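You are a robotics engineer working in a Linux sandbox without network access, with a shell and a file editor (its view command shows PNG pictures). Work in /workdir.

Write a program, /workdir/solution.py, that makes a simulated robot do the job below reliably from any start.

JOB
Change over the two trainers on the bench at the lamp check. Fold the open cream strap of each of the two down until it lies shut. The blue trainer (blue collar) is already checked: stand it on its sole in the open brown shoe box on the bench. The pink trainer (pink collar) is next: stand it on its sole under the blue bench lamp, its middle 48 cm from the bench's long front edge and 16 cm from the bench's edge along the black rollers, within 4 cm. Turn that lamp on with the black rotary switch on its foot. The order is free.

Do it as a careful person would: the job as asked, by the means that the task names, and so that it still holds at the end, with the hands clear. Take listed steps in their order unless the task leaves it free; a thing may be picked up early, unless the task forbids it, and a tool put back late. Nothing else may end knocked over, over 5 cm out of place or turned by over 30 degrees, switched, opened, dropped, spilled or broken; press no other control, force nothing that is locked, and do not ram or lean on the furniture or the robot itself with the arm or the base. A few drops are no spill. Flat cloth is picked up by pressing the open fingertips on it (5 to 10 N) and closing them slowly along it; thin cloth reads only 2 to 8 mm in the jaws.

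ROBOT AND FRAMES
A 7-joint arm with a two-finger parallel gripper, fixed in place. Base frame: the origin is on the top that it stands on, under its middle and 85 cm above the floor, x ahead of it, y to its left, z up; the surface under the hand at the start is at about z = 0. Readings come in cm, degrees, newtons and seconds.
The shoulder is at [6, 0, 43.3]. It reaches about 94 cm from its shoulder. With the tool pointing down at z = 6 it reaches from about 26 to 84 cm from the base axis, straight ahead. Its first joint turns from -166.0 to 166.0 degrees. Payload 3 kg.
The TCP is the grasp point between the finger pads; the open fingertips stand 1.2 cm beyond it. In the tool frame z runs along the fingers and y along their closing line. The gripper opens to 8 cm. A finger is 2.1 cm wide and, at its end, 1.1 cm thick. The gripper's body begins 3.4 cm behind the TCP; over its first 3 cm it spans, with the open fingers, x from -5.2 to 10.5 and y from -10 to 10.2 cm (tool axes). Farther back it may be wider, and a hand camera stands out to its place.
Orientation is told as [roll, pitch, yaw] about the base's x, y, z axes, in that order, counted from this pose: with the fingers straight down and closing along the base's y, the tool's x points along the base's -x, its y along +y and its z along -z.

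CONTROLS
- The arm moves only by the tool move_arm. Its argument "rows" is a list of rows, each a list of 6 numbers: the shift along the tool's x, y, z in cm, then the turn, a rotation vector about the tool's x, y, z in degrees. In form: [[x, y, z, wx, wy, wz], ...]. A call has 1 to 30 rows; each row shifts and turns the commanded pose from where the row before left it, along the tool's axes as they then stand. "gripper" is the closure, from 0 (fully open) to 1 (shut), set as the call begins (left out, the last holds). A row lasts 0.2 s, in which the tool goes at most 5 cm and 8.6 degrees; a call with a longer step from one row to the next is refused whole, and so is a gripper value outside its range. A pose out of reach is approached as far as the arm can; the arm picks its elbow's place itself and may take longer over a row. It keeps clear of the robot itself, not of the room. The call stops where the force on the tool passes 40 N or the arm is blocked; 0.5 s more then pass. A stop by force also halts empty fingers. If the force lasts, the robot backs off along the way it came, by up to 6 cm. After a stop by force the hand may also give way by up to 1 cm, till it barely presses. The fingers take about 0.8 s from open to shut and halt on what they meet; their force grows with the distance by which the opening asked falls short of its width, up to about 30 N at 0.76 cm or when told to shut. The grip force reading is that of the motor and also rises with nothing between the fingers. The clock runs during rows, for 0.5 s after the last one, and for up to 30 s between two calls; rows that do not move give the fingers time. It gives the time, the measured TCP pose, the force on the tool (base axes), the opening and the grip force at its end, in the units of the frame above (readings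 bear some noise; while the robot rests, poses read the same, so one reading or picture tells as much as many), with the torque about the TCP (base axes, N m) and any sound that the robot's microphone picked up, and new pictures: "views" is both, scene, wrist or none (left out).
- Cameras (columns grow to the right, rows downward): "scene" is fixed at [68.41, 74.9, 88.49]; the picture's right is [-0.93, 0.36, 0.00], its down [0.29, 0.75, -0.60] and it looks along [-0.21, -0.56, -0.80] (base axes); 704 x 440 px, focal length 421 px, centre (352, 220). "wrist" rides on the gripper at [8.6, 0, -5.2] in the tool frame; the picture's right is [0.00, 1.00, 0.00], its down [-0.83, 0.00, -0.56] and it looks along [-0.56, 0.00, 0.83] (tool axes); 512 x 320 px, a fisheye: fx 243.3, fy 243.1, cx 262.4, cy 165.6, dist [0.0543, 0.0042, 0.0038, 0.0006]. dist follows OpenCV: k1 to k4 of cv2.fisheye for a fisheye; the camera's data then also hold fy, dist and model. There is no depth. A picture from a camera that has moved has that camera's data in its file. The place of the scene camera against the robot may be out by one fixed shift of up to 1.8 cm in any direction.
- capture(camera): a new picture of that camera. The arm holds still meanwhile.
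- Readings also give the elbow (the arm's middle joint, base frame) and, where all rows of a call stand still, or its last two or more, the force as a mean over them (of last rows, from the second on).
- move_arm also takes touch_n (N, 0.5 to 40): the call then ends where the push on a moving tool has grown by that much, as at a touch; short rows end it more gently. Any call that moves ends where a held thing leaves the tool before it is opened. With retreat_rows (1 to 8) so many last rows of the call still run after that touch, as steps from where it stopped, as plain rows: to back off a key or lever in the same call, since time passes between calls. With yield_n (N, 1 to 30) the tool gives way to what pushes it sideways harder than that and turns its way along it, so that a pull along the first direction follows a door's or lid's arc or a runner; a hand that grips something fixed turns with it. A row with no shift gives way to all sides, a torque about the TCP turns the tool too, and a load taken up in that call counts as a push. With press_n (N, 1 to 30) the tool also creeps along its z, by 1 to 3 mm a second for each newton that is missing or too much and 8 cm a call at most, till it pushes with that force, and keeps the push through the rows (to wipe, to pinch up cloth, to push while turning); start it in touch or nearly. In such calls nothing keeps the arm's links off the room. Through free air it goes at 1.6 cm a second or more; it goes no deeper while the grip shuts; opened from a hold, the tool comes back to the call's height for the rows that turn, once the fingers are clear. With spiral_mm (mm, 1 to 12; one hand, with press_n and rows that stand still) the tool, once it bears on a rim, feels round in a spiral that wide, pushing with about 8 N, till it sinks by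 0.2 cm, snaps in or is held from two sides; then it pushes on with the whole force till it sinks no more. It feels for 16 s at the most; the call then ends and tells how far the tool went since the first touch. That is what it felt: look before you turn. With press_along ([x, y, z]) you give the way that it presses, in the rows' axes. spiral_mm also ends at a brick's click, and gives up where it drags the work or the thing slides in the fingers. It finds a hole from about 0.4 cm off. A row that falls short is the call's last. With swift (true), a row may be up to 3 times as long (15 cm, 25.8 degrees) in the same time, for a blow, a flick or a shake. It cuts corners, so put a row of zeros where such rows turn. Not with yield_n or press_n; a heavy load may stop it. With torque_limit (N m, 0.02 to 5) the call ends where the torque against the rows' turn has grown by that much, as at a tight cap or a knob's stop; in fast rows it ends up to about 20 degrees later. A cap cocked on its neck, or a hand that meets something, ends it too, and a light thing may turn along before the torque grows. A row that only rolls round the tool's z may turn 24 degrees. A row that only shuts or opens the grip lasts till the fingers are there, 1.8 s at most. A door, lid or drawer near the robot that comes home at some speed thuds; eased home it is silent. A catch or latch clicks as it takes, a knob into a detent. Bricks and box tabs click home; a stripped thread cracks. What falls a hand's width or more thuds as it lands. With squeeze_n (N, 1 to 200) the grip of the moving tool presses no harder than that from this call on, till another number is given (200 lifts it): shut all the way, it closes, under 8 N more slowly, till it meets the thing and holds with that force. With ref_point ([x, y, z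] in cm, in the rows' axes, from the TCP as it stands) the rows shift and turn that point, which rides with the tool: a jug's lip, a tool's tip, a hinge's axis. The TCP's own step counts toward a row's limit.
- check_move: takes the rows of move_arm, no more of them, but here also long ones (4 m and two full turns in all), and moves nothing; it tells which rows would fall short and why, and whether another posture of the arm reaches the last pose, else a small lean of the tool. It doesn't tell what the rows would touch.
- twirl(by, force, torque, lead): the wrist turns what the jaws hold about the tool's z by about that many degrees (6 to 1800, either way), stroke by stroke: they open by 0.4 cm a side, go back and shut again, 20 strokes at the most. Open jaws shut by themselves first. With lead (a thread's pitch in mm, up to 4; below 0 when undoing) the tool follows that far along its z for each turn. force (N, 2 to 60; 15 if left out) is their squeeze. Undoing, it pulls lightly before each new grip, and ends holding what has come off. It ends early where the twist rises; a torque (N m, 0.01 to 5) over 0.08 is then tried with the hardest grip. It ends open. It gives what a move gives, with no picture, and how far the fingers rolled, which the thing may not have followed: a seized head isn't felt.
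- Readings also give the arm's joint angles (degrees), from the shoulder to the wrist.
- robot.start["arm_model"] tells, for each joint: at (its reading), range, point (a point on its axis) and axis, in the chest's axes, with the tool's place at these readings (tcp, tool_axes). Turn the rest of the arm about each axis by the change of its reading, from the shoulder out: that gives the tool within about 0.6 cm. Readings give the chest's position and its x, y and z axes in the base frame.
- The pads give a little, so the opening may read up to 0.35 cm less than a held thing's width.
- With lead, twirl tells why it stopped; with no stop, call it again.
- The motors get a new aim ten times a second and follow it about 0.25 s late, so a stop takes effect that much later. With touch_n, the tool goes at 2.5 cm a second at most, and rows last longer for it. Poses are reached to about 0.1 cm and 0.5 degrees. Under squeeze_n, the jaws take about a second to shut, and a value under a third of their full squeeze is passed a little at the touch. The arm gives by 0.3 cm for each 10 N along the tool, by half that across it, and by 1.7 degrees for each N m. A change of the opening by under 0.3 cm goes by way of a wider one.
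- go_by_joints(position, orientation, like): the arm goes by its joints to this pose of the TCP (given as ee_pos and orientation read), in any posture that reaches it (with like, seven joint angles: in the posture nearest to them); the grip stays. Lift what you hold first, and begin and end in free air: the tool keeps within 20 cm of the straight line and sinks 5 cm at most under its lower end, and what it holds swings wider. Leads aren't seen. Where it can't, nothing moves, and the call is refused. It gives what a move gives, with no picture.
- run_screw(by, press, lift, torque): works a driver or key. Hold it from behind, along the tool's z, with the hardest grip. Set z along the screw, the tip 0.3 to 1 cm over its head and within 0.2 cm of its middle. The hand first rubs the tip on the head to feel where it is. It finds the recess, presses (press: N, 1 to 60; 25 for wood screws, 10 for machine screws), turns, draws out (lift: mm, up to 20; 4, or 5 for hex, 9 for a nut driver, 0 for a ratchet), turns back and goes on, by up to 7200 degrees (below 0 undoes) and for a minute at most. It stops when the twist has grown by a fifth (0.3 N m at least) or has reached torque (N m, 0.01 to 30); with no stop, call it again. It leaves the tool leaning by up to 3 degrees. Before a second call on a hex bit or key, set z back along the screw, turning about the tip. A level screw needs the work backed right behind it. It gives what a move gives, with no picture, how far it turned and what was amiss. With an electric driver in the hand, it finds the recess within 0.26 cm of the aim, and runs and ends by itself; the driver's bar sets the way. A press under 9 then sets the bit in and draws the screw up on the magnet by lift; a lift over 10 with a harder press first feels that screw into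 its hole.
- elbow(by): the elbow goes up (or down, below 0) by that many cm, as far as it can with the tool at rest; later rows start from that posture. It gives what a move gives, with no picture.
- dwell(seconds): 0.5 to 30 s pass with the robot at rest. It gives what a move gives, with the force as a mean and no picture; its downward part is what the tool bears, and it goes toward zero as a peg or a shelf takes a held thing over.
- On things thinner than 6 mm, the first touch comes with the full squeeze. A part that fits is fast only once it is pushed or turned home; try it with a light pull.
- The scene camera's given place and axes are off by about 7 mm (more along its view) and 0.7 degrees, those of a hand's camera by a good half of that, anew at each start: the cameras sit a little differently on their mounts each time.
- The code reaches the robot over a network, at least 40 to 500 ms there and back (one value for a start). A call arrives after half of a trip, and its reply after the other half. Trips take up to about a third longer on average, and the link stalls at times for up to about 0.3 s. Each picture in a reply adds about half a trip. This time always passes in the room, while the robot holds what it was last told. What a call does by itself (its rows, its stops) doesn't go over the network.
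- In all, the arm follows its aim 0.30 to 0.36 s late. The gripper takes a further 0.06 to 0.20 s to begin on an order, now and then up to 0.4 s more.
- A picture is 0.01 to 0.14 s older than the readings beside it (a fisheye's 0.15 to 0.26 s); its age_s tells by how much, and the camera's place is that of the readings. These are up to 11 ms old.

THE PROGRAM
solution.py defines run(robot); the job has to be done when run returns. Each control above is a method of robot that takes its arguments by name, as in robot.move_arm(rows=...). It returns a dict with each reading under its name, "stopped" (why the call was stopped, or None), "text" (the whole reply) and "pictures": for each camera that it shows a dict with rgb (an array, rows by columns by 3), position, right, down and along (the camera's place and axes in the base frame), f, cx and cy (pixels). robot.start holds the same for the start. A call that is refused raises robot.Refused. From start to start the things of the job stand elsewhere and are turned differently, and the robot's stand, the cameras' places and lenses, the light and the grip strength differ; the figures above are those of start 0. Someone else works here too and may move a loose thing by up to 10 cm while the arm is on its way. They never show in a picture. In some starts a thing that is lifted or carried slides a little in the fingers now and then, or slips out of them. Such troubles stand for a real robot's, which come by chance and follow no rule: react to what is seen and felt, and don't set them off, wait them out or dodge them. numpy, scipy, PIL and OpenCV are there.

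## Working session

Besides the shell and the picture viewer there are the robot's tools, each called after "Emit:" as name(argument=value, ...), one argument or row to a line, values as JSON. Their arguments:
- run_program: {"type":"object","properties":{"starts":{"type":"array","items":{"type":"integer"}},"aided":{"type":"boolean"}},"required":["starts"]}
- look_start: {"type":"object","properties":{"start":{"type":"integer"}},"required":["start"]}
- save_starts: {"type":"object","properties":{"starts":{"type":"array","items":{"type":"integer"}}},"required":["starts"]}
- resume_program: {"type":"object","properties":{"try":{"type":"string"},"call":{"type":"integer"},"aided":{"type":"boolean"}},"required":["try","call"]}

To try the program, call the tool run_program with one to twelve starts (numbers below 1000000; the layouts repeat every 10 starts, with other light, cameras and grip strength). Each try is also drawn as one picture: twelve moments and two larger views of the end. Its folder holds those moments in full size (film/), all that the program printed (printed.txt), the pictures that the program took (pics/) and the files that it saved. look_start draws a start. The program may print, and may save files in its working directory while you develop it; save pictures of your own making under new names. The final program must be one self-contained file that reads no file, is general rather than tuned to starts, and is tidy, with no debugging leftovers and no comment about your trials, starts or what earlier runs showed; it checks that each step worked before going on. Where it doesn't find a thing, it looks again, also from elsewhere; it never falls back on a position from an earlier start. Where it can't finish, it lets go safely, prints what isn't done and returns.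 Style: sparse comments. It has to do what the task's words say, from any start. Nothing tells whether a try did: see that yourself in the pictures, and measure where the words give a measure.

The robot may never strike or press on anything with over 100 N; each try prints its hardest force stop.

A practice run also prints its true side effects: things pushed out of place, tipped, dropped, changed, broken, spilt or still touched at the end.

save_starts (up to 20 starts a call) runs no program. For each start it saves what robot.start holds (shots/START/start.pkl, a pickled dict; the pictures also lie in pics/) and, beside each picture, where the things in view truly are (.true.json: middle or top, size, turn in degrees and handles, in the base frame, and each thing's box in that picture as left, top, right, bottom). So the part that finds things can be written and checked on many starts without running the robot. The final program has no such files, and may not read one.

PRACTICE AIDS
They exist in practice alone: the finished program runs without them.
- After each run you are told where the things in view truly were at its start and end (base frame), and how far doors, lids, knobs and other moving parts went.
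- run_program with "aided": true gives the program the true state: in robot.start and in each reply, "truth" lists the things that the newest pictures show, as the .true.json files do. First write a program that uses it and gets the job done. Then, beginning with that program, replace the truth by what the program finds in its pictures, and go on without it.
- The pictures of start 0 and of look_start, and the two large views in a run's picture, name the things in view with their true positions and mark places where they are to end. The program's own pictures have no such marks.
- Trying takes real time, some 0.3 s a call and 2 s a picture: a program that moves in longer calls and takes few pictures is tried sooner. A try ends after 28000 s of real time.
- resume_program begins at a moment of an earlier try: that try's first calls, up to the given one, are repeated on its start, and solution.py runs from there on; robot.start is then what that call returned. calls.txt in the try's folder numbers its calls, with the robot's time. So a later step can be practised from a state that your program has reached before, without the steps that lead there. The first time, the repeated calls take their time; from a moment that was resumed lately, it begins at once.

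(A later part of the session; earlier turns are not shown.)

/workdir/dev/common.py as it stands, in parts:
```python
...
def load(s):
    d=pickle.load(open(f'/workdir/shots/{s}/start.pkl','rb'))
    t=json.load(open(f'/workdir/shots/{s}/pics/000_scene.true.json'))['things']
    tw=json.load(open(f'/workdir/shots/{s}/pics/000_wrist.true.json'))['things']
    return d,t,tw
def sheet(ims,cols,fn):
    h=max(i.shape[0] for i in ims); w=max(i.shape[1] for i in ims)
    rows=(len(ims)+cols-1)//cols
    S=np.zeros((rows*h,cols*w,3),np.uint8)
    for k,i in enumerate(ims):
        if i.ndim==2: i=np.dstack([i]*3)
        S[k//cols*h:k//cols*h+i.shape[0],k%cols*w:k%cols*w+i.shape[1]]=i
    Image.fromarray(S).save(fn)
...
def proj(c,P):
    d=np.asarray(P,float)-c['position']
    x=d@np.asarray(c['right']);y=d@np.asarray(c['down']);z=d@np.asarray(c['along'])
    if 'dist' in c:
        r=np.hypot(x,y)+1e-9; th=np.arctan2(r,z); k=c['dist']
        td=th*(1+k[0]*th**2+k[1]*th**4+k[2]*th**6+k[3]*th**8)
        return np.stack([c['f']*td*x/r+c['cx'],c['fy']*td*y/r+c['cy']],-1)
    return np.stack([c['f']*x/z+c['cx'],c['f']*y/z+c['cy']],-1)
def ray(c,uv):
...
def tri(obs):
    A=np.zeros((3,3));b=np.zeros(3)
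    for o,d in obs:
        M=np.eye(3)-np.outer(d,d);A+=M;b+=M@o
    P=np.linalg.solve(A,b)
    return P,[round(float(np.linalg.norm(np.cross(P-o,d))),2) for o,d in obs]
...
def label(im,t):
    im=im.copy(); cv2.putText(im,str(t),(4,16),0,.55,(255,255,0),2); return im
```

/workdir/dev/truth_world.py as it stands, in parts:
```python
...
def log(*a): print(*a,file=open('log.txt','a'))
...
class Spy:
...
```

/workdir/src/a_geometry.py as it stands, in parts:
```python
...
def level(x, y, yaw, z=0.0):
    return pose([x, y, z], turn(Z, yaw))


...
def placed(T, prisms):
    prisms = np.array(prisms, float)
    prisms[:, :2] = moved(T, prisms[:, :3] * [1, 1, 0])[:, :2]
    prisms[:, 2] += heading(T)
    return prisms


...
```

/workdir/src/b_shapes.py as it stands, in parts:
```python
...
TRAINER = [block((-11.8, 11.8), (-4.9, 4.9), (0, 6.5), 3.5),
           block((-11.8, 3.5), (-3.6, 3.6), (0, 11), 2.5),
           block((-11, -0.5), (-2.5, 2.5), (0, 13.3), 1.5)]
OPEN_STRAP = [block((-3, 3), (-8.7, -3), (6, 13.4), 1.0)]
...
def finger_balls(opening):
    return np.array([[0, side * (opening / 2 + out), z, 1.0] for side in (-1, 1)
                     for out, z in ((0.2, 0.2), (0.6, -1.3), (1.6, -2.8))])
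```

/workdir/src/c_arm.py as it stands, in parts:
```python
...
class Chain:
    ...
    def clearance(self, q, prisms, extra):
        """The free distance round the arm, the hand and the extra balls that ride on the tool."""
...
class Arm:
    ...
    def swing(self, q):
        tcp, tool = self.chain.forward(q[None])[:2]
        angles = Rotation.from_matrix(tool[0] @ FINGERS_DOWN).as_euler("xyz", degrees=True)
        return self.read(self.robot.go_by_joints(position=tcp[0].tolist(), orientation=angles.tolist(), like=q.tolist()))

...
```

```bash
cd /workdir; d=$(ls -d runs/* | tail -1); awk '$1>=20 && $1<=55' $d/log.txt | grep go_b | sed 's/F\[[^]]*\]//; s/go_b n0//; s/h-0.0 //; s/\[\[75.3, 31.7, 7.0\] -3.0 t0\]//' | cut -c1-150; cd dev; python3 -c "
from common import *
R=pickle.load(open('../runs/008_start10/rec.pkl','rb'))
print([(r['n'],r['cam'][0]) for r in R])
W=[r for r in R if r['cam']=='wrist' and 32<r['n']<55]
ims=[]
for r in W:
    u=proj(r['pic'],[42,-31,4.3]); ims.append(label(cv2.resize(cv2.getRectSubPix(r['pic']['rgb'],(200,200),tuple(map(float,u))),None,fx=2.2,fy=2.2,interpolation=cv2.INTER_CUBIC),r['n']))
sheet(ims[:3],3,'../viz/a.png')
"
```

```text
  21 41.2  [43.9, 3.43, 19.54]  w5.58   | [[38.7, 2.8, 16.6] -172.0 t0] h110.1 [[45.2, 25.7, 6.6] -139.0 t0] b0.0
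  22 43.0  [50.44, 17.63, 24.35]  w5.53   | [[48.2, 13.4, 20.3] -116.0 t11] h110.1 [[45.2, 25.7, 6.6] -139.0 t0] b0.0
  23 45.1  [51.22, 34.03, 30.72]  w5.53   | [[53.4, 29.6, 26.8] -63.0 t9] h110.1 [[45.2, 25.7, 6.6] -139.0 t0] b0.0
  24 47.1  [61.65, 34.07, 29.4]  w5.53   | [[65.6, 31.4, 25.3] -33.0 t12] h110.1 [[45.2, 25.7, 6.6] -139.0 t0] b0.0
  25 49.1  [71.61, 31.89, 27.48]  w5.46   | [[76.5, 31.5, 23.1] -3.0 t12] h110.1 [[45.2, 25.7, 6.6] -139.0 t0] b0.0
  33 82.0  [62.69, 32.9, 23.46]  w7.93   |  h110.1 [[45.2, 25.7, 6.6] -139.0 t0] b0.0
  34 83.7  [53.45, 30.03, 25.61]  w7.93   |  h110.1 [[45.2, 25.7, 6.6] -139.0 t0] b0.0
  35 85.4  [51.57, 4.0, 10.63]  w7.93   |  h110.7 [[38.7, 21.7, 6.6] -141.0 t0] b0.0
  36 87.2  [41.94, -20.47, 11.06]  w7.93   |  h111.1 [[37.1, 20.7, 6.6] -141.0 t0] b0.0
  39 89.5  [42.03, -23.62, 5.28]  w7.93   |  h111.1 [[37.1, 20.7, 6.6] -141.0 t0] b0.0
  42 122.2  [42.16, -7.2, 16.16]  w7.93   |  h111.1 [[37.1, 20.7, 6.6] -141.0 t0] b0.0
  43 124.2  [34.03, -13.18, 9.93]  w7.93   |  h111.1 [[37.1, 20.7, 6.6] -141.0 t0] b0.0
  44 126.4  [29.62, -14.07, 7.91]  w7.93   |  h111.1 [[37.1, 20.7, 6.6] -141.0 t0] b0.0
  45 128.4  [28.39, -16.19, 9.7]  w7.93   |  h111.1 [[37.1, 20.7, 6.6] -141.0 t0] b0.0
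  46 129.9  [38.17, -25.34, 10.68]  w7.93   |  h111.1 [[37.1, 20.7, 6.6] -141.0 t0] b0.0
  49 162.6  [36.62, -18.69, 10.14]  w7.93   |  h111.1 [[37.1, 20.7, 6.6] -141.0 t0] b0.0
  50 164.6  [33.08, -12.57, 9.77]  w7.93   |  h111.1 [[37.1, 20.7, 6.6] -141.0 t0] b0.0
  51 166.6  [27.95, -6.65, 9.78]  w7.93   |  h111.1 [[37.1, 20.7, 6.6] -141.0 t0] b0.0
  52 168.6  [22.37, -1.07, 10.44]  w7.93   |  h111.1 [[37.1, 20.7, 6.6] -141.0 t0] b0.0
  53 171.3  [38.81, 22.64, 21.91]  w7.93   |  h111.1 [[37.1, 20.7, 6.6] -141.0 t0] b0.0
[(2, 'w'), (5, 'w'), (6, 's'), (12, 'w'), (14, 'w'), (15, 's'), (20, 'w'), (26, 'w'), (27, 's'), (32, 'w'), (37, 'w'), (38, 's'), (40, 'w'), (41, 's'), (47, 'w'), (48, 's'), (54, 'w'), (55, 's'), (61, 'w'), (63, 'w'), (64, 's'), (69, 'w'), (72, 'w'), (73, 's'), (78, 'w')]
```

View /workdir/viz/a.png

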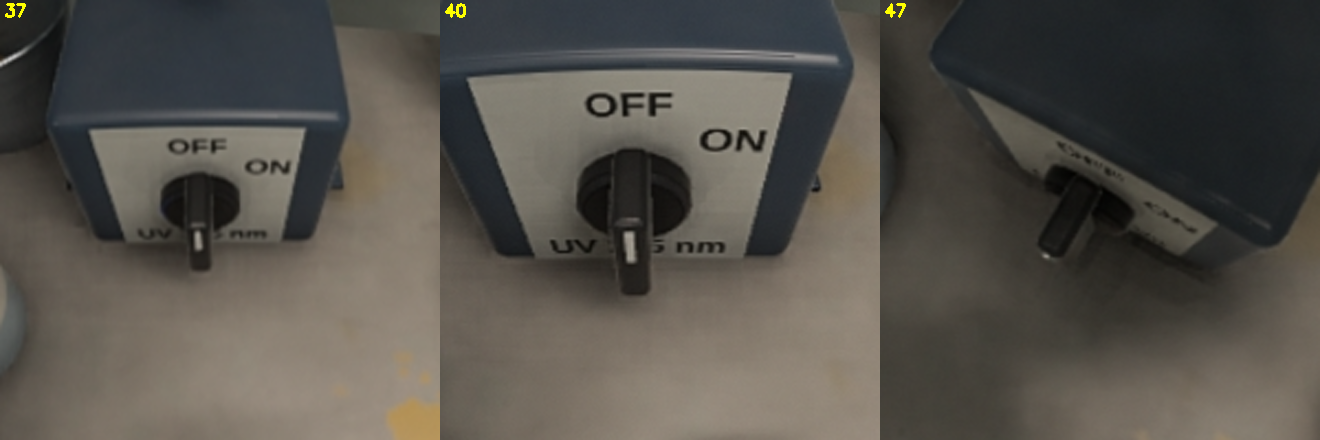

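```bash
cd /workdir; sed -n 30,36p runs/008_start10/calls.txt; cat > dev/main2.py <<'E'
def run(robot):
    global SPY
    SPY=Spy(robot); a=Arm(SPY); log(a.q); q0=a.q
    goal=np.array([59.1,65.8,-59.7,150.6,-34,0.4,-41.4])
    prisms=placed(level(45.2,25.7,-139),TRAINER+OPEN_STRAP)
    SPY.capture(camera='scene'); SPY.dwell(seconds=4)
    for q in np.linspace(q0,goal,9)[1:]:
        a.swing(q); log(a.q,a.chain.clearance(a.q[None],prisms,finger_balls(8))); SPY.capture(camera='scene')
    pickle.dump(SPY.rec,open('rec.pkl','wb'))
E
cat src/a_geometry.py src/b_shapes.py src/c_arm.py src/e_job.py dev/truth_world.py dev/main2.py > solution.py
```

```text
30 59.2 s move_arm
31 61.2 s move_arm
32 61.4 s capture
33 82.0 s go_by_joints
34 83.7 s go_by_joints
35 85.4 s go_by_joints
36 87.2 s go_by_joints
```

Emit:
resume_program(
  try="008_start10",
  call=34,
  aided=true,
)

```text
start 10: the program ran to its end; ended at 101 s after 18 calls; force stops 0; side effects: none; picture: runs/009_start10/film.png
truly, at the start (base frame, cm): hook-and-loop strap middle [46.8, 3.5, 9.6], turned to 110.1 degrees (shut 0.0, open 120.0); left trainer middle [47.3, -3.4, 6.6], turned -172.0 degrees; box top [76.8, 31.6, 0.4], turned 177.0 degrees; hook-and-loop strap middle [41.1, 31.3, 9.6], turned to 110.1 degrees (shut 0.0, open 120.0); left trainer middle [45.2, 25.7, 6.6], turned -139.0 degrees; bench lamp switch middle [42.0, -31.0, 4.3], turned to 0.0 degrees (shut 0.0, open 60.0); conveyor speed switch middle [69.1, 14.0, 34.0], turned to 0.0 degrees (shut 0.0, open 60.0); ledge lamp switch middle [69.1, 14.0, 42.5], turned to 60.0 degrees (shut 0.0, open 60.0); conveyor stop button middle [76.3, 14.0, 34.0], slid to -0.0 (shut 0.0, open 0.4); heater switch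 middle [76.3, 14.0, 42.5], turned to 60.0 degrees (shut 0.0, open 60.0); shoe box middle [76.8, 31.6, 7.5], turned 177.0 degrees
truly, at the end (base frame, cm): hook-and-loop strap middle [74.4, 32.1, 9.8], turned to -0.0 degrees (shut 0.0, open 120.0); left trainer middle [75.1, 31.9, 7.0], turned -5.0 degrees; hook-and-loop strap middle [41.1, 31.3, 9.6], turned to 110.1 degrees (shut 0.0, open 120.0); left trainer middle [45.2, 25.7, 6.6], turned -139.0 degrees; bench UV spot top [42.0, -10.0, 0.0], turned 180.0 degrees; bench lamp switch middle [42.0, -31.0, 4.3], turned to 0.0 degrees (shut 0.0, open 60.0); lid middle [52.5, -28.0, 14.4], turned 180.0 degrees; water bottle middle [52.5, -28.0, 7.4], turned 180.0 degrees; cement cup middle [25.0, -29.0, 2.5], turned 180.0 degrees; conveyor roller middle [59.6, -16.9, -1.7], turned to 0.0 degrees (shut 0.0, open 360.0); scrap tin middle [52.5, -41.5, 3.0], turned 180.0 degrees; conveyor roller middle [64.6, -16.9, -1.7], turned to 0.0 degrees (shut 0.0, open 360.0); lid middle [25.0, -41.0, 14.4], turned 180.0 degrees; cement bottle middle [25.0, -41.0, 7.4], turned 180.0 degrees; cement crumb middle [54.0, -42.8, 0.9], turned -152.0 degrees; glue syringe middle [14.2, -20.1, 1.1], turned -176.0 degrees
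truly, parts that move: hook-and-loop strap turns from 0 (shut) to 120 (open) degrees: 110.1 at the start, 110.1 to 110.1 on the way, 110.1 at the end; hook-and-loop strap turns from 0 (shut) to 120 (open) degrees: 110.1 at the start, 110.1 to 110.1 on the way, 110.1 at the end; bench lamp switch turns from 0 (shut) to 60 (open) degrees: 0 at the start, 0 to 0 on the way, 0 at the end; conveyor speed switch turns from 0 (shut) to 60 (open) degrees: 0 at the start, 0 to 0 on the way, 0 at the end; ledge lamp switch turns from 0 (shut) to 60 (open) degrees: 60 at the start, 60 to 60 on the way, 60 at the end; conveyor stop button slides from 0 (shut) to 4 (open) mm: -0 at the start, -0 to -0 on the way, -0 at the end; heater switch turns from 0 (shut) to 60 (open) degrees: 60 at the start, 60 to 60 on the way, 60 at the end; conveyor start button slides from 0 (shut) to 4 (open) mm: -0 at the start, -0 to -0 on the way, -0 at the end
```

```bash
cd /workdir; d=$(ls -d runs/* | tail -1); cat $d/log.txt | sed 's/go_b n0//; s/h-0.0 //; s/\[\[75.3, 31.7, 7.0\] -3.0 t0\]//' | cut -c1-150; cd dev; python3 -c "
from common import *
R=pickle.load(open('../$d/rec.pkl','rb'))
sheet([label(r['pic']['rgb'][60:340,200:520],r['n']) for r in R[1:]],4,'../viz/a.png')
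"
```

```text
[ 62.1  15.7 -27.5 135.6  16.8  14.9 -87.7]
  2 87.7 dwel n0 [53.46, 29.99, 25.6] F[0.0, 0.0, -0.1] w7.93   | [[75.1, 31.9, 7.0] -5.0 t0] h110.1 [[45.2, 25.7, 6.6] -139.0 t0] b0.0
  3 89.0  [53.99, 23.85, 20.44] F[1.2, -0.6, -0.5] w7.93   | [[75.1, 31.9, 7.0] -5.0 t0] h110.1 [[45.2, 25.7, 6.6] -139.0 t0] b0.0
[ 60.7  21.6 -30.6 137.7   9.8  12.7 -81.5] [5.7]
  5 90.6  [53.8, 17.4, 16.11] F[-0.1, 0.5, 0.6] w7.93   | [[75.1, 31.9, 7.0] -5.0 t0] h110.1 [[45.2, 25.7, 6.6] -139.0 t0] b0.0
[ 61.6  28.4 -35.6 139.2   5.9  11.3 -77.5] [6.8]
  7 92.2  [52.94, 10.64, 12.86] F[0.2, -1.6, -0.5] w7.93   | [[75.1, 31.9, 7.0] -5.0 t0] h110.1 [[45.2, 25.7, 6.6] -139.0 t0] b0.0
[ 60.6  34.3 -39.4 141.2  -2.8   9.6 -70. ] [8.2]
  9 93.8  [51.54, 4.0, 10.52] F[0.6, -0.1, 0.0] w7.93   | [[75.1, 31.9, 7.0] -5.0 t0] h110.1 [[45.2, 25.7, 6.6] -139.0 t0] b0.0
[ 61.2  41.2 -43.5 143.1  -4.6   7.5 -67.8] [9.9]
  11 95.5  [49.7, -2.64, 9.29] F[-0.5, 0.4, -0.3] w7.93   | [[75.1, 31.9, 7.0] -5.0 t0] h110.1 [[45.2, 25.7, 6.6] -139.0 t0] b0.0
[ 59.7  46.6 -47.5 144.8 -16.7   6.1 -57.5] [8.8]
  13 97.0  [47.37, -8.97, 8.91] F[0.2, -1.0, -0.4] w7.93   | [[75.1, 31.9, 7.0] -5.0 t0] h110.1 [[45.2, 25.7, 6.6] -139.0 t0] b0.0
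[ 59.6  53.1 -51.6 146.7 -22.4   4.1 -52.1] [8.6]
  15 98.7  [44.82, -14.97, 9.56] F[0.3, -0.3, -0.4] w7.93   | [[75.1, 31.9, 7.0] -5.0 t0] h110.1 [[45.2, 25.7, 6.6] -139.0 t0] b0.0
[ 59.2  59.3 -55.8 148.6 -29.    2.2 -46.1] [9.4]
  17 100.2  [41.97, -20.41, 11.03] F[0.3, -0.7, 0.3] w7.93   | [[75.1, 31.9, 7.0] -5.0 t0] h110.1 [[45.2, 25.7, 6.6] -139.0 t0] b0.0
[ 59.1  65.7 -59.5 150.6 -33.3   0.5 -41.9] [9.9]
```

View /workdir/viz/a.png

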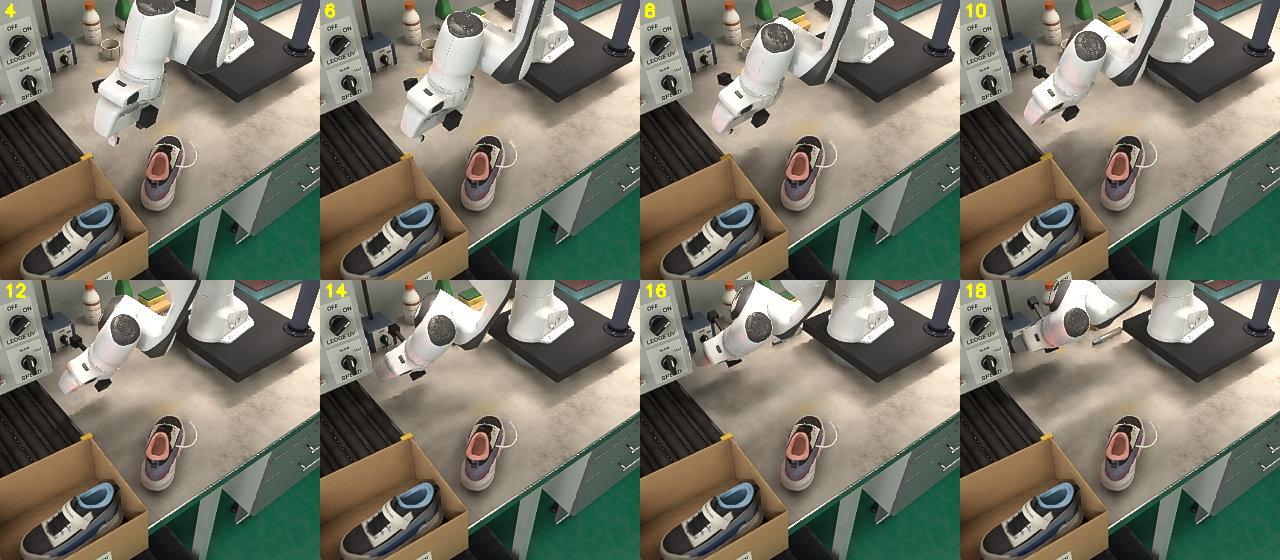

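```bash
cd /workdir; sed -i 's/np.linspace(q0,goal,9)/np.linspace(q0,goal,3)/; s/SPY.capture(camera=.scene.); SPY.dwell(seconds=4)//' dev/main2.py
cat src/a_geometry.py src/b_shapes.py src/c_arm.py src/e_job.py dev/truth_world.py dev/main2.py > solution.py
```

```text
(no output)
```

Emit:
resume_program(
  try="008_start10",
  call=34,
  aided=true,
)

```text
start 10: the program ran to its end; ended at 87 s after 4 calls; force stops 0; side effects: none; picture: runs/010_start10/film.png
truly, at the start (base frame, cm): hook-and-loop strap middle [46.8, 3.5, 9.6], turned to 110.1 degrees (shut 0.0, open 120.0); left trainer middle [47.3, -3.4, 6.6], turned -172.0 degrees; box top [76.8, 31.6, 0.4], turned 177.0 degrees; hook-and-loop strap middle [41.1, 31.3, 9.6], turned to 110.1 degrees (shut 0.0, open 120.0); left trainer middle [45.2, 25.7, 6.6], turned -139.0 degrees; bench lamp switch middle [42.0, -31.0, 4.3], turned to 0.0 degrees (shut 0.0, open 60.0); conveyor speed switch middle [69.1, 14.0, 34.0], turned to 0.0 degrees (shut 0.0, open 60.0); ledge lamp switch middle [69.1, 14.0, 42.5], turned to 60.0 degrees (shut 0.0, open 60.0); conveyor stop button middle [76.3, 14.0, 34.0], slid to -0.0 (shut 0.0, open 0.4); heater switch middle [76.3, 14.0, 42.5], turned to 60.0 degrees (shut 0.0, open 60.0); shoe box middle [76.8, 31.6, 7.5], turned 177.0 degrees
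truly, at the end (base frame, cm): hook-and-loop strap middle [74.4, 32.1, 9.8], turned to -0.0 degrees (shut 0.0, open 120.0); left trainer middle [75.1, 31.9, 7.0], turned -5.0 degrees; hook-and-loop strap middle [41.1, 31.3, 9.6], turned to 110.1 degrees (shut 0.0, open 120.0); left trainer middle [45.2, 25.7, 6.6], turned -139.0 degrees; bench UV spot top [42.0, -10.0, 0.0], turned 180.0 degrees; bench lamp switch middle [42.0, -31.0, 4.3], turned to 0.0 degrees (shut 0.0, open 60.0); lid middle [52.5, -28.0, 14.4], turned 180.0 degrees; water bottle middle [52.5, -28.0, 7.4], turned 180.0 degrees; cement cup middle [25.0, -29.0, 2.5], turned 180.0 degrees; conveyor roller middle [59.6, -16.9, -1.7], turned to 0.0 degrees (shut 0.0, open 360.0); scrap tin middle [52.5, -41.5, 3.0], turned 180.0 degrees; conveyor roller middle [64.6, -16.9, -1.7], turned to 0.0 degrees (shut 0.0, open 360.0); lid middle [25.0, -41.0, 14.4], turned 180.0 degrees; cement bottle middle [25.0, -41.0, 7.4], turned 180.0 degrees; cement crumb middle [54.0, -42.8, 0.9], turned -152.0 degrees; glue syringe middle [14.2, -20.1, 1.1], turned -176.0 degrees
truly, parts that move: hook-and-loop strap turns from 0 (shut) to 120 (open) degrees: 110.1 at the start, 110.1 to 110.1 on the way, 110.1 at the end; hook-and-loop strap turns from 0 (shut) to 120 (open) degrees: 110.1 at the start, 110.1 to 110.1 on the way, 110.1 at the end; bench lamp switch turns from 0 (shut) to 60 (open) degrees: 0 at the start, 0 to 0 on the way, 0 at the end; conveyor speed switch turns from 0 (shut) to 60 (open) degrees: 0 at the start, 0 to 0 on the way, 0 at the end; ledge lamp switch turns from 0 (shut) to 60 (open) degrees: 60 at the start, 60 to 60 on the way, 60 at the end; conveyor stop button slides from 0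 (shut) to 4 (open) mm: -0 at the start, -0 to -0 on the way, -0 at the end; heater switch turns from 0 (shut) to 60 (open) degrees: 60 at the start, 60 to 60 on the way, 60 at the end; hook-and-loop strap turns from 0 (shut) to 120 (open) degrees: -0 at the start, -0 to -0 on the way, -0 at the end
```

```bash
cd /workdir; d=$(ls -d runs/* | tail -1); cat $d/log.txt | sed 's/go_b n0//; s/h-0.0 //' | cut -c1-170; ls $d/film
```

```text
[ 62.1  15.7 -27.5 135.6  16.8  14.9 -87.7]
  1 84.4  [51.52, 3.95, 10.52] F[-0.3, -0.2, 0.5] w7.93   | [[75.1, 31.9, 7.0] -5.0 t0] h110.1 [[45.2, 25.7, 6.6] -139.0 t0] b0.0
[ 59.7  40.4 -43.2 143.1 -10.5   7.4 -63.2] [9.9]
  3 86.6  [41.96, -20.42, 11.07] F[1.1, -0.4, -0.3] w7.93   | [[75.1, 31.9, 7.0] -5.0 t0] h110.1 [[45.2, 25.7, 6.6] -139.0 t0] b0.0
[ 59.2  65.8 -59.6 150.7 -32.9   0.3 -42.2] [9.9]
00_81s.png
01_81s.png
02_85s.png
03_85s.png
04_85s.png
05_85s.png
06_87s.png
07_87s.png
08_87s.png
09_87s.png
10_87s.png
11_87s.png
```

```bash
cd /workdir/dev; cat > knobfit.py <<'E'
from common import *
from scipy.optimize import least_squares
from scipy.spatial.transform import Rotation as Ro
R=pickle.load(open('../runs/008_start10/rec.pkl','rb'))
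W={r['n']:r['pic'] for r in R if r['cam']=='wrist'}
def px(n,u,v):
    c=W[n]; u0=proj(c,[42,-31,4.3]); u-={37:0,40:440,47:880}[n]
    return u0+(np.array([u,v])+.5)/2.2-.5-99.5
obs={'pTL':[(37,88,128),(40,468,77),(47,968,90)],'pTR':[(37,306,127),(40,792,72),(47,1217,221)],'pBL':[(37,115,240),(40,536,258)],'pBR':[(37,284,240),(40,742,257),(47,1193,255)],
'bladeTopFront':[(37,198,225),(40,630,223),(47,1050,251)],'bladeBotFront':[(37,200,269),(40,635,293)],'bladeTopBack':[(37,200,176),(40,631,150),(47,1091,182)],'skL':[(37,161,202),(40,577,195)],'skR':[(37,240,202),(40,691,195)],'footTR':[(37,349,118),(40,853,62),(47,1280,245)],'footTL':[(37,50,120),(47,930,52)]}
for k,o in obs.items():
    P,e=tri([(W[n]['position'],ray(W[n],px(n,u,v))) for n,u,v in o]); print(k,(P-[42,-32,4.3]).round(2),e)
for n,u,v in sum([obs[k] for k in('pTL','pTR','pBL','pBR','skL','skR')],[]):
    c=W[n]; d=ray(c,px(n,u,v)); print(n,(c['position']+d*(-32-c['position'][1])/d[1]-[42,-32,4.3]).round(2),end=' ')
E
python3 knobfit.py
```

```text
pTL [3.8  0.33 4.25] [0.2, 0.06, 0.14]
pTR [-2.62  0.25  4.21] [0.07, 0.06, 0.07]
pBL [  6.32  -4.68 -11.99] [0.18, 0.18]
pBR [-2.88 -0.14 -3.83] [0.09, 0.21, 0.3]
bladeTopFront [0.56 2.56 2.24] [0.12, 0.03, 0.14]
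bladeBotFront [ 0.75  1.66 -2.82] [0.04, 0.04]
bladeTopBack [0.58 0.49 1.99] [0.07, 0.05, 0.12]
skL [ 2.14  0.21 -0.03] [0.02, 0.02]
skR [-0.76  0.41  0.23] [0.02, 0.02]
footTR [-3.96 -0.    4.38] [0.1, 0.12, 0.16]
footTL [ 5.08 -0.01  4.43] [0.11, 0.11]
37 [4.05 0.   4.05] 40 [3.93 0.   3.92] 47 [4.49 0.   2.51] 37 [-2.65  0.    4.02] 40 [-2.66  0.    3.94] 47 [-2.78  0.    3.  ] 37 [ 4.51  0.   -3.42] 40 [ 3.95  0.   -3.62] 37 [-2.76  0.   -3.45] 40 [-2.62  0.   -3.58] 47 [-3.13  0.   -3.37] 37 [ 2.2   0.   -0.39] 40 [ 2.17  0.   -0.3 ] 37 [-0.77  0.   -0.41] 40 [-0.83  0.   -0.32] 
```

```bash
cd /workdir; ls; ls dev src runs shots viz | head -150; wc -l src/*.py dev/*.py
```

```text
dev
pics
runs
shots
solution.py
src
start0
viz
dev:
arm0.py
common.py
hull.py
knobfit.py
lampfit.py
lib0.py
main1.py
main2.py
truth_world.py

runs:
002_start1
003_start10
004_start10
005_start10
006_start10
007_start10
008_start10
009_start10
010_start10

shots:
0
1
10
11
12
13
14
15
16
17
18
19
2
3
4
5
6
7
8
9

src:
a_geometry.py
b_shapes.py
c_arm.py
e_job.py

viz:
a.png
b.png
scene0.png
scene1.png
scene2.png
scene3.png
scene4.png
shoes.png
sw.png
wrist.png
  113 src/a_geometry.py
   57 src/b_shapes.py
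  191 src/c_arm.py
  209 src/e_job.py
   44 dev/arm0.py
   69 dev/common.py
   33 dev/hull.py
   14 dev/knobfit.py
   20 dev/lampfit.py
   43 dev/lib0.py
   14 dev/main1.py
    9 dev/main2.py
   48 dev/truth_world.py
  864 total
```

```bash
cd /workdir; cat src/a_geometry.py src/b_shapes.py
```

```text
"""Changes over two trainers at the lamp check. Lengths are in cm, angles in degrees."""
import itertools

import cv2
import numpy as np
from scipy import ndimage, optimize
from scipy.sparse.csgraph import dijkstra
from scipy.spatial.transform import Rotation

X, Y, Z = np.eye(3)
FINGERS_DOWN = np.diag([-1.0, 1.0, -1.0])


class Trouble(Exception):
    """A step did not work."""


class NoWay(Trouble):
    """The arm has no room for a step."""


# ---------------------------------------------------------------- geometry

def unit(v):
    return v / np.linalg.norm(v, axis=-1, keepdims=True)


def wrap(angle):
    return (angle + 180) % 360 - 180


def turn(axis, degrees):
    k = np.cross(np.eye(3), unit(np.asarray(axis, float)))
    t = np.radians(np.asarray(degrees, float))[..., None, None]
    return np.eye(3) + np.sin(t) * k + (1 - np.cos(t)) * (k @ k)


def pose(place, rotation=np.eye(3)):
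    T = np.eye(4)
    T[:3, :3], T[:3, 3] = rotation, place
    return T


def level(x, y, yaw, z=0.0):
    return pose([x, y, z], turn(Z, yaw))


def shifted(T, by):
    return pose(T[:3, 3] + by, T[:3, :3])


def moved(T, points):
    return np.asarray(points, float) @ T[:3, :3].T + T[:3, 3]


def inverse(T):
    return np.linalg.inv(T)


def heading(T):
    return np.degrees(np.arctan2(T[1, 0], T[0, 0]))


def tilt(T):
    return np.degrees(np.arccos(np.clip(T[2, 2], -1, 1)))


def apart(A, B, reach=8.0):
    """How far a thing of that half length has moved between two poses."""
    angle = Rotation.from_matrix(A[:3, :3].T @ B[:3, :3]).magnitude()
    return np.linalg.norm(A[:3, 3] - B[:3, 3]) + reach * angle


def hand(yaw, lean=0.0, roll=0.0):
    """Tool axes: fingers down, camera toward yaw, the wrist leaning away from the camera."""
    return turn(Z, yaw + 180) @ turn(Y, lean) @ turn(X, roll) @ FINGERS_DOWN


def grid(*ranges):
    return np.array(list(itertools.product(*ranges)), float)


def block(x, y, z, rounding=0.0):
    """An upright prism from its spans: middle x, y, heading, half sizes, rounding, bottom, top."""
    return [np.mean(x), np.mean(y), 0, np.ptp(x) / 2 - rounding, np.ptp(y) / 2 - rounding, rounding, *z]


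def column(x, y, radius, z):
    return [x, y, 0, 0, 0, radius, *z]


def placed(T, prisms):
    prisms = np.array(prisms, float)
    prisms[:, :2] = moved(T, prisms[:, :3] * [1, 1, 0])[:, :2]
    prisms[:, 2] += heading(T)
    return prisms


def gaps(centres, radii, prisms):
    """The least distance from each set of balls to the prisms."""
    least = np.full(len(centres), np.inf)
    x, y, z = np.moveaxis(centres.astype(np.float32), -1, 0).copy()
    for cx, cy, yaw, hx, hy, rounding, low, high in np.asarray(prisms).tolist():
        c, s = float(np.cos(np.radians(yaw))), float(np.sin(np.radians(yaw)))
        u = np.abs(c * (x - cx) + s * (y - cy)) - hx
        v = np.abs(c * (y - cy) - s * (x - cx)) - hy
        side = np.hypot(np.maximum(u, 0), np.maximum(v, 0)) + np.minimum(np.maximum(u, v), 0) - rounding
        over = np.maximum(low - z, z - high)
        d = np.hypot(np.maximum(side, 0), np.maximum(over, 0)) + np.minimum(np.maximum(side, over), 0)
        least = np.minimum(least, (d - radii).min(1))
    return least


# ---------------------------------------------------------------- shapes of the things

# Bench frame: the origin is the corner of the front edge and the edge along the rollers,
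# x points across the rollers and y out over the front edge.
PINK_GOAL = np.array([-16.0, -48.0, 0.0])
LAMP_FOOT = np.array([-15.5, -72.0, 0.0])
BENCH = [
    block((-200, 200), (-120, -86), (0, 200)),      # wall
    block((29, 200), (-86, -25), (0, 120)),         # dryer
    block((7.5, 31), (-43, -24), (26.5, 56)),       # control cabinet
    block((0, 30), (-86, -28), (0, 0.6)),           # rollers
    block((0.5, 4.5), (-30.5, -27), (0, 3.5)),      # roller stop
    column(-5, -68, 3.1, (0, 15.3)),                # water bottle
    column(-5, -78, 4.5, (0, 9)),                   # tin
    column(-32.5, -69, 3.6, (0, 5.2)),              # cup
    block((-62, -29), (-86, -73), (0, 22)),         # bottles
    block((-62, -35), (-73, -57), (0, 3)),          # small tools
]
# Lamp frame: the origin is on the bench under the switch plate.
LAMP = [
    block((-4.7, 4.7), (-10, 0), (0, 8.7)),
    column(0, -5, 1.0, (0, 43)),
    block((-1, 1), (-5, 21), (40.5, 48)),
    column(0, 22, 4.4, (38.7, 47.5)),
]
KNOB = np.array([0.0, 0.0, 4.3])

BOX_HALF = np.array([14.0, 11.75])
BOX_HEIGHT, BOX_FLOOR = 15.0, 0.4
BOX = [block((s * 13.7, s * 14), (-11.75, 11.75), (0, BOX_HEIGHT)) for s in (-1, 1)] + \
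      [block((-14, 14), (s * 11.45, s * 11.75), (0, BOX_HEIGHT)) for s in (-1, 1)]

# Trainer frame: the origin is under its middle, x points to the toe.
TRAINER = [block((-11.8, 11.8), (-4.9, 4.9), (0, 6.5), 3.5),
           block((-11.8, 3.5), (-3.6, 3.6), (0, 11), 2.5),
           block((-11, -0.5), (-2.5, 2.5), (0, 13.3), 1.5)]
OPEN_STRAP = [block((-3, 3), (-8.7, -3), (6, 13.4), 1.0)]
TRAINER_BALLS = np.array([[-8.1, 0, 3.6, 3.6], [-4, 0, 4.2, 4.2], [0, 0, 4.4, 4.4], [4, -1.2, 3.6, 3.6],
                          [4, 1.2, 3.6, 3.6], [8.5, 0, 3.3, 3.3], [-8.5, 0, 9, 3.2], [-2, 0, 9, 3.5]])
HINGE = np.array([-2.1, -3.44, 7.6])
HINGE_AXIS = np.array([0.777, 0.0, -0.63])
STRAP_UP = np.cross(HINGE_AXIS, Y)
STRAP_RADIUS = 3.6

STAND = [block((-22, 16.5), (-14, 24.5), (0, 10.5)), column(-17, 18, 4.5, (0, 200))]
TRUNK = [column(6, 0, 8, (0, 50)), block((-10, 14), (-10, 10), (0, 24), 6)]
HAND_BALLS = np.vstack([
    grid((-1, 1), np.linspace(-9, 9, 9), (-4.6, -6.7, -8.8), [1.2]),
    [[8.6, 0, -5.6, 2.3], [6, 0, -7.5, 2], [3.5, 0, -9, 2], [-3.4, 0, -5.4, 1.9], [-3.8, -3.8, -12.5, 3.4],
     [0, 0, -13.5, 4.7], [0, 0, -17, 4.7], [0, 0, -21, 4.9], [0, 0, -24.7, 5.1]]])


def finger_balls(opening):
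    return np.array([[0, side * (opening / 2 + out), z, 1.0] for side in (-1, 1)
                     for out, z in ((0.2, 0.2), (0.6, -1.3), (1.6, -2.8))])
```

```bash
cd /workdir; cat src/c_arm.py
```

```text
# ---------------------------------------------------------------- planning

class Chain:
    """The arm's kinematics, for many postures at once."""

    def __init__(self, start):
        model = start["arm_model"]
        chest, axes = np.array(start["chest position"]), np.array(start["chest axes"])
        self.at = np.array(model["at"])
        self.low, self.high = (np.array(model["range"]) + [5, -5]).T
        self.points = np.array(model["point"]) @ axes + chest
        self.axes = np.array(model["axis"]) @ axes
        self.tcp = np.array(model["tcp"]) @ axes + chest
        self.tool = (np.array(model["tool_axes"]) @ axes).T

    def forward(self, q):
        R, t = np.tile(np.eye(3), (len(q), 1, 1)), np.zeros((len(q), 3))
        points, axes = [], []
        for i in range(7):
            points.append(R @ self.points[i] + t)
            axes.append(R @ self.axes[i])
            R = R @ turn(self.axes[i], q[:, i] - self.at[i])
            t = points[-1] - R @ self.points[i]
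        return R @ self.tcp + t, R @ self.tool, np.stack(points, 1), np.stack(axes, 1)

    def solve(self, targets, q, rounds):
        for _ in range(rounds):
            tcp, tool, points, axes = self.forward(q)
            twist = Rotation.from_matrix(targets[:, :3, :3] @ tool.transpose(0, 2, 1)).as_rotvec()
            error = np.hstack([(targets[:, :3, 3] - tcp) / 30, twist])
            J = np.concatenate([np.cross(axes, tcp[:, None] - points) / 30, axes], 2)
            step = (J @ np.linalg.solve(J.transpose(0, 2, 1) @ J + 1e-3 * np.eye(6), error[..., None]))[..., 0]
            step /= np.maximum(1, 2 * np.abs(step).max(1, keepdims=True))
            q = np.clip(q + np.degrees(step), self.low, self.high)
        return q, np.linalg.norm(error, axis=1) < 4e-3

    def seeds(self, targets, random):
        n = len(targets)
        wrist = targets[:, :3, 3] - 20 * targets[:, :3, 2] - self.points[0]
        bearing = np.degrees(np.arctan2(wrist[:, 1], wrist[:, 0]))
        yaw = np.degrees(np.arctan2(-targets[:, 0, 1], targets[:, 1, 1]))
        swing = random.normal(0, 40, n)
        last = wrap(bearing - yaw + 45 + random.normal(0, 25, n)) - 45
        q = np.column_stack([bearing + swing, random.uniform(-35, 55, n), random.normal(-swing, 20),
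                             np.full(n, 125), random.normal(0, 35, n), np.full(n, 45), last])
        return np.clip(q, self.low, self.high)

    def clearance(self, q, prisms, extra):
        """The free distance round the arm, the hand and the extra balls that ride on the tool."""
        tcp, tool, points, axes = self.forward(q)
        shoulder, upper, elbow, wrist = (points[:, i] for i in (1, 2, 3, 5))
        hinge, forearm, side = axes[:, 3], axes[:, 4], axes[:, 5]
        links = [(shoulder + k * (upper - shoulder), 6.8) for k in (0.3, 0.55, 0.8)]
        links += [(elbow + k * hinge, 6.6) for k in (-5, 5)]
        links += [(wrist - back * forearm + out * side, r) for back, out, r in (
            (33, 0, 6.3), (26, 0, 6), (20, 4, 5.5), (14, 7.5, 4.3), (7, 8.5, 4.6), (0, 7.5, 5.6), (0, 0, 5.6))]
        riders = np.vstack([HAND_BALLS, extra])
        centres = np.concatenate([np.stack([c for c, _ in links], 1),
                                  riders[:, :3] @ tool.transpose(0, 2, 1) + tcp[:, None]], 1)
        radii = np.r_[[r for _, r in links], riders[:, 3]].astype(np.float32)
        outer, outer_radii = centres[:, 8:], radii[8:]
        own = np.linalg.norm(outer[:, :, None] - centres[:, None, :2], axis=3).min(2) - outer_radii - 8
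        return np.min([gaps(centres, radii, np.vstack([prisms, STAND])), (centres[..., 2] - radii).min(1) + 1,
                       gaps(outer, outer_radii, TRUNK) - 1, own.min(1)], 0)

    def strain(self, q):
        """A cost for postures near a joint's end, with a straight wrist or with the elbow far out."""
        near_end = np.maximum(0, 15 - np.minimum(q - self.low, self.high - q)).sum(1)
        return 0.12 * near_end + 0.08 * np.maximum(0, 15 - q[:, 5]) + 0.01 * np.abs(q[:, [2, 4]]).sum(1)


class Planner:
    WEIGHTS = np.array([1, 1, 0.8, 0.8, 0.5, 0.5, 0.35])

    def __init__(self, chain):
        self.chain = chain
        self.random = np.random.default_rng(0)

    def postures(self, strokes, prisms, extra, need, tries=14):
        """Postures from which strokes (equally long lists of tool poses) run clear: stroke, posture, cost."""
        index = np.repeat(np.arange(len(strokes)), tries)
        strokes = np.array(strokes)
        first, good = self.chain.solve(strokes[index, 0], self.chain.seeds(strokes[index, 0], self.random), 25)
        q, room, strain = first, np.full(len(index), np.inf), np.zeros(len(index))
        for k in range(strokes.shape[1]):
            index, first, q, room, strain = (a[good] for a in (index, first, q, room, strain))
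            if not len(index):
                return index, first, strain
            before = q
            q, good = self.chain.solve(strokes[index, k], q, 5)
            room = np.minimum(room, self.chain.clearance(q, prisms, extra))
            strain = np.maximum(strain, self.chain.strain(q))
            good &= (room > need) & (np.abs(q - before).max(1) < 30)
        cost = strain + 1.2 * np.maximum(0, need + 2.5 - room)
        return index[good], first[good], cost[good]

    def distance(self, a, b):
        return np.linalg.norm((a - b) * self.WEIGHTS, axis=-1)

    def path(self, start, goal, prisms, extra, stops, allowed=None, margin=2.2):
        """Postures from start to goal, joined by clear straight lines in joint space, or None."""
        ends = np.array([start, goal])
        end_room = self.chain.clearance(ends, prisms, extra)

        def clear(q):
            leaving = end_room - 0.25 + 0.04 * self.distance(q[:, None], ends)
            good = self.chain.clearance(q, prisms, extra) > np.minimum(margin, leaving.min(1))
            return good & allowed(*self.chain.forward(q)[:2]) if allowed else good

        def line_clear(a, b):
            return clear(np.linspace(a, b, int(self.distance(a, b) / 1.5) + 3)[1:-1]).all()

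        if line_clear(start, goal):
            return [goal]
        far, found = self.chain.solve(stops, self.chain.seeds(stops, self.random), 25)
        near = np.repeat(ends, 60, 0) + self.random.normal(0, 1, (120, 7)) * self.random.uniform(4, 20, (120, 1))
        tcp, tool = self.chain.forward(ends)[:2]
        beside = np.array([pose(p + self.random.normal([0, 0, 5], 7), R) for p, R in zip(tcp, tool) for _ in range(40)])
        beside, reached = self.chain.solve(beside, np.repeat(ends, 40, 0), 10)
        nodes = np.vstack([far[found], np.clip(near, self.chain.low, self.chain.high), beside[reached]])
        nodes = np.vstack([ends, nodes[clear(nodes)]])
        lengths = self.distance(nodes[:, None], nodes) + 12 + 6 * self.chain.strain(nodes)
        checked = set()
        for _ in range(500):
            total, before = dijkstra(lengths, indices=0, return_predecessors=True)
            if np.isinf(total[1]):
                break
            route = [1]
            while route[0]:
                route.insert(0, before[route[0]])
            for i, j in zip(route, route[1:]):
                if (i, j) not in checked and not line_clear(nodes[i], nodes[j]):
                    lengths[i, j] = lengths[j, i] = 0
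                    break
                checked.add((i, j))
            else:
                return list(nodes[route[1:]])
        return None


# ---------------------------------------------------------------- the arm

class Arm:
    def __init__(self, robot):
        self.robot = robot
        self.chain = Chain(robot.start)
        self.sounds = ""
        self.read(robot.start)

    def read(self, reply):
        self.reply = reply
        self.q = np.array(reply["joint angles"], float)
        self.opening = reply["grip_width"]
        rotation = Rotation.from_euler("xyz", reply["orientation"], degrees=True).as_matrix()
        self.pose = pose(reply["ee_pos"], rotation @ FINGERS_DOWN)
        self.sounds += " " + str(reply.get("heard") or "")
        return reply["stopped"]

    def follow(self, poses, step=2.0, **options):
        """Moves the tool along straight lines; tells why it stopped early, if it did."""
        rows, at = [], self.pose
        for target in poses:
            twist = Rotation.from_matrix(at[:3, :3].T @ target[:3, :3]).as_rotvec()
            shift = target[:3, 3] - at[:3, 3]
            n = int(max(np.linalg.norm(shift) / step, np.degrees(np.linalg.norm(twist)) / 4)) + 1
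            for k in range(n):
                axes = at[:3, :3] @ Rotation.from_rotvec(twist * k / n).as_matrix()
                rows.append(np.r_[axes.T @ shift / n, np.degrees(twist) / n].tolist())
            at = target
        for i in range(0, len(rows), 30):
            stopped = self.read(self.robot.move_arm(rows=rows[i:i + 30], **options))
            if stopped:
                return stopped
        return None

    def shift(self, by, **options):
        return self.follow([shifted(self.pose, by)], **options)

    def swing(self, q):
        tcp, tool = self.chain.forward(q[None])[:2]
        angles = Rotation.from_matrix(tool[0] @ FINGERS_DOWN).as_euler("xyz", degrees=True)
        return self.read(self.robot.go_by_joints(position=tcp[0].tolist(), orientation=angles.tolist(), like=q.tolist()))

    def grip(self, opening):
        self.read(self.robot.move_arm(rows=[[0] * 6], gripper=1 - opening / 8))

    def force(self):
        self.read(self.robot.dwell(seconds=0.6))
        return np.array(self.reply.get("mean force", self.reply["ft_force"]))
```

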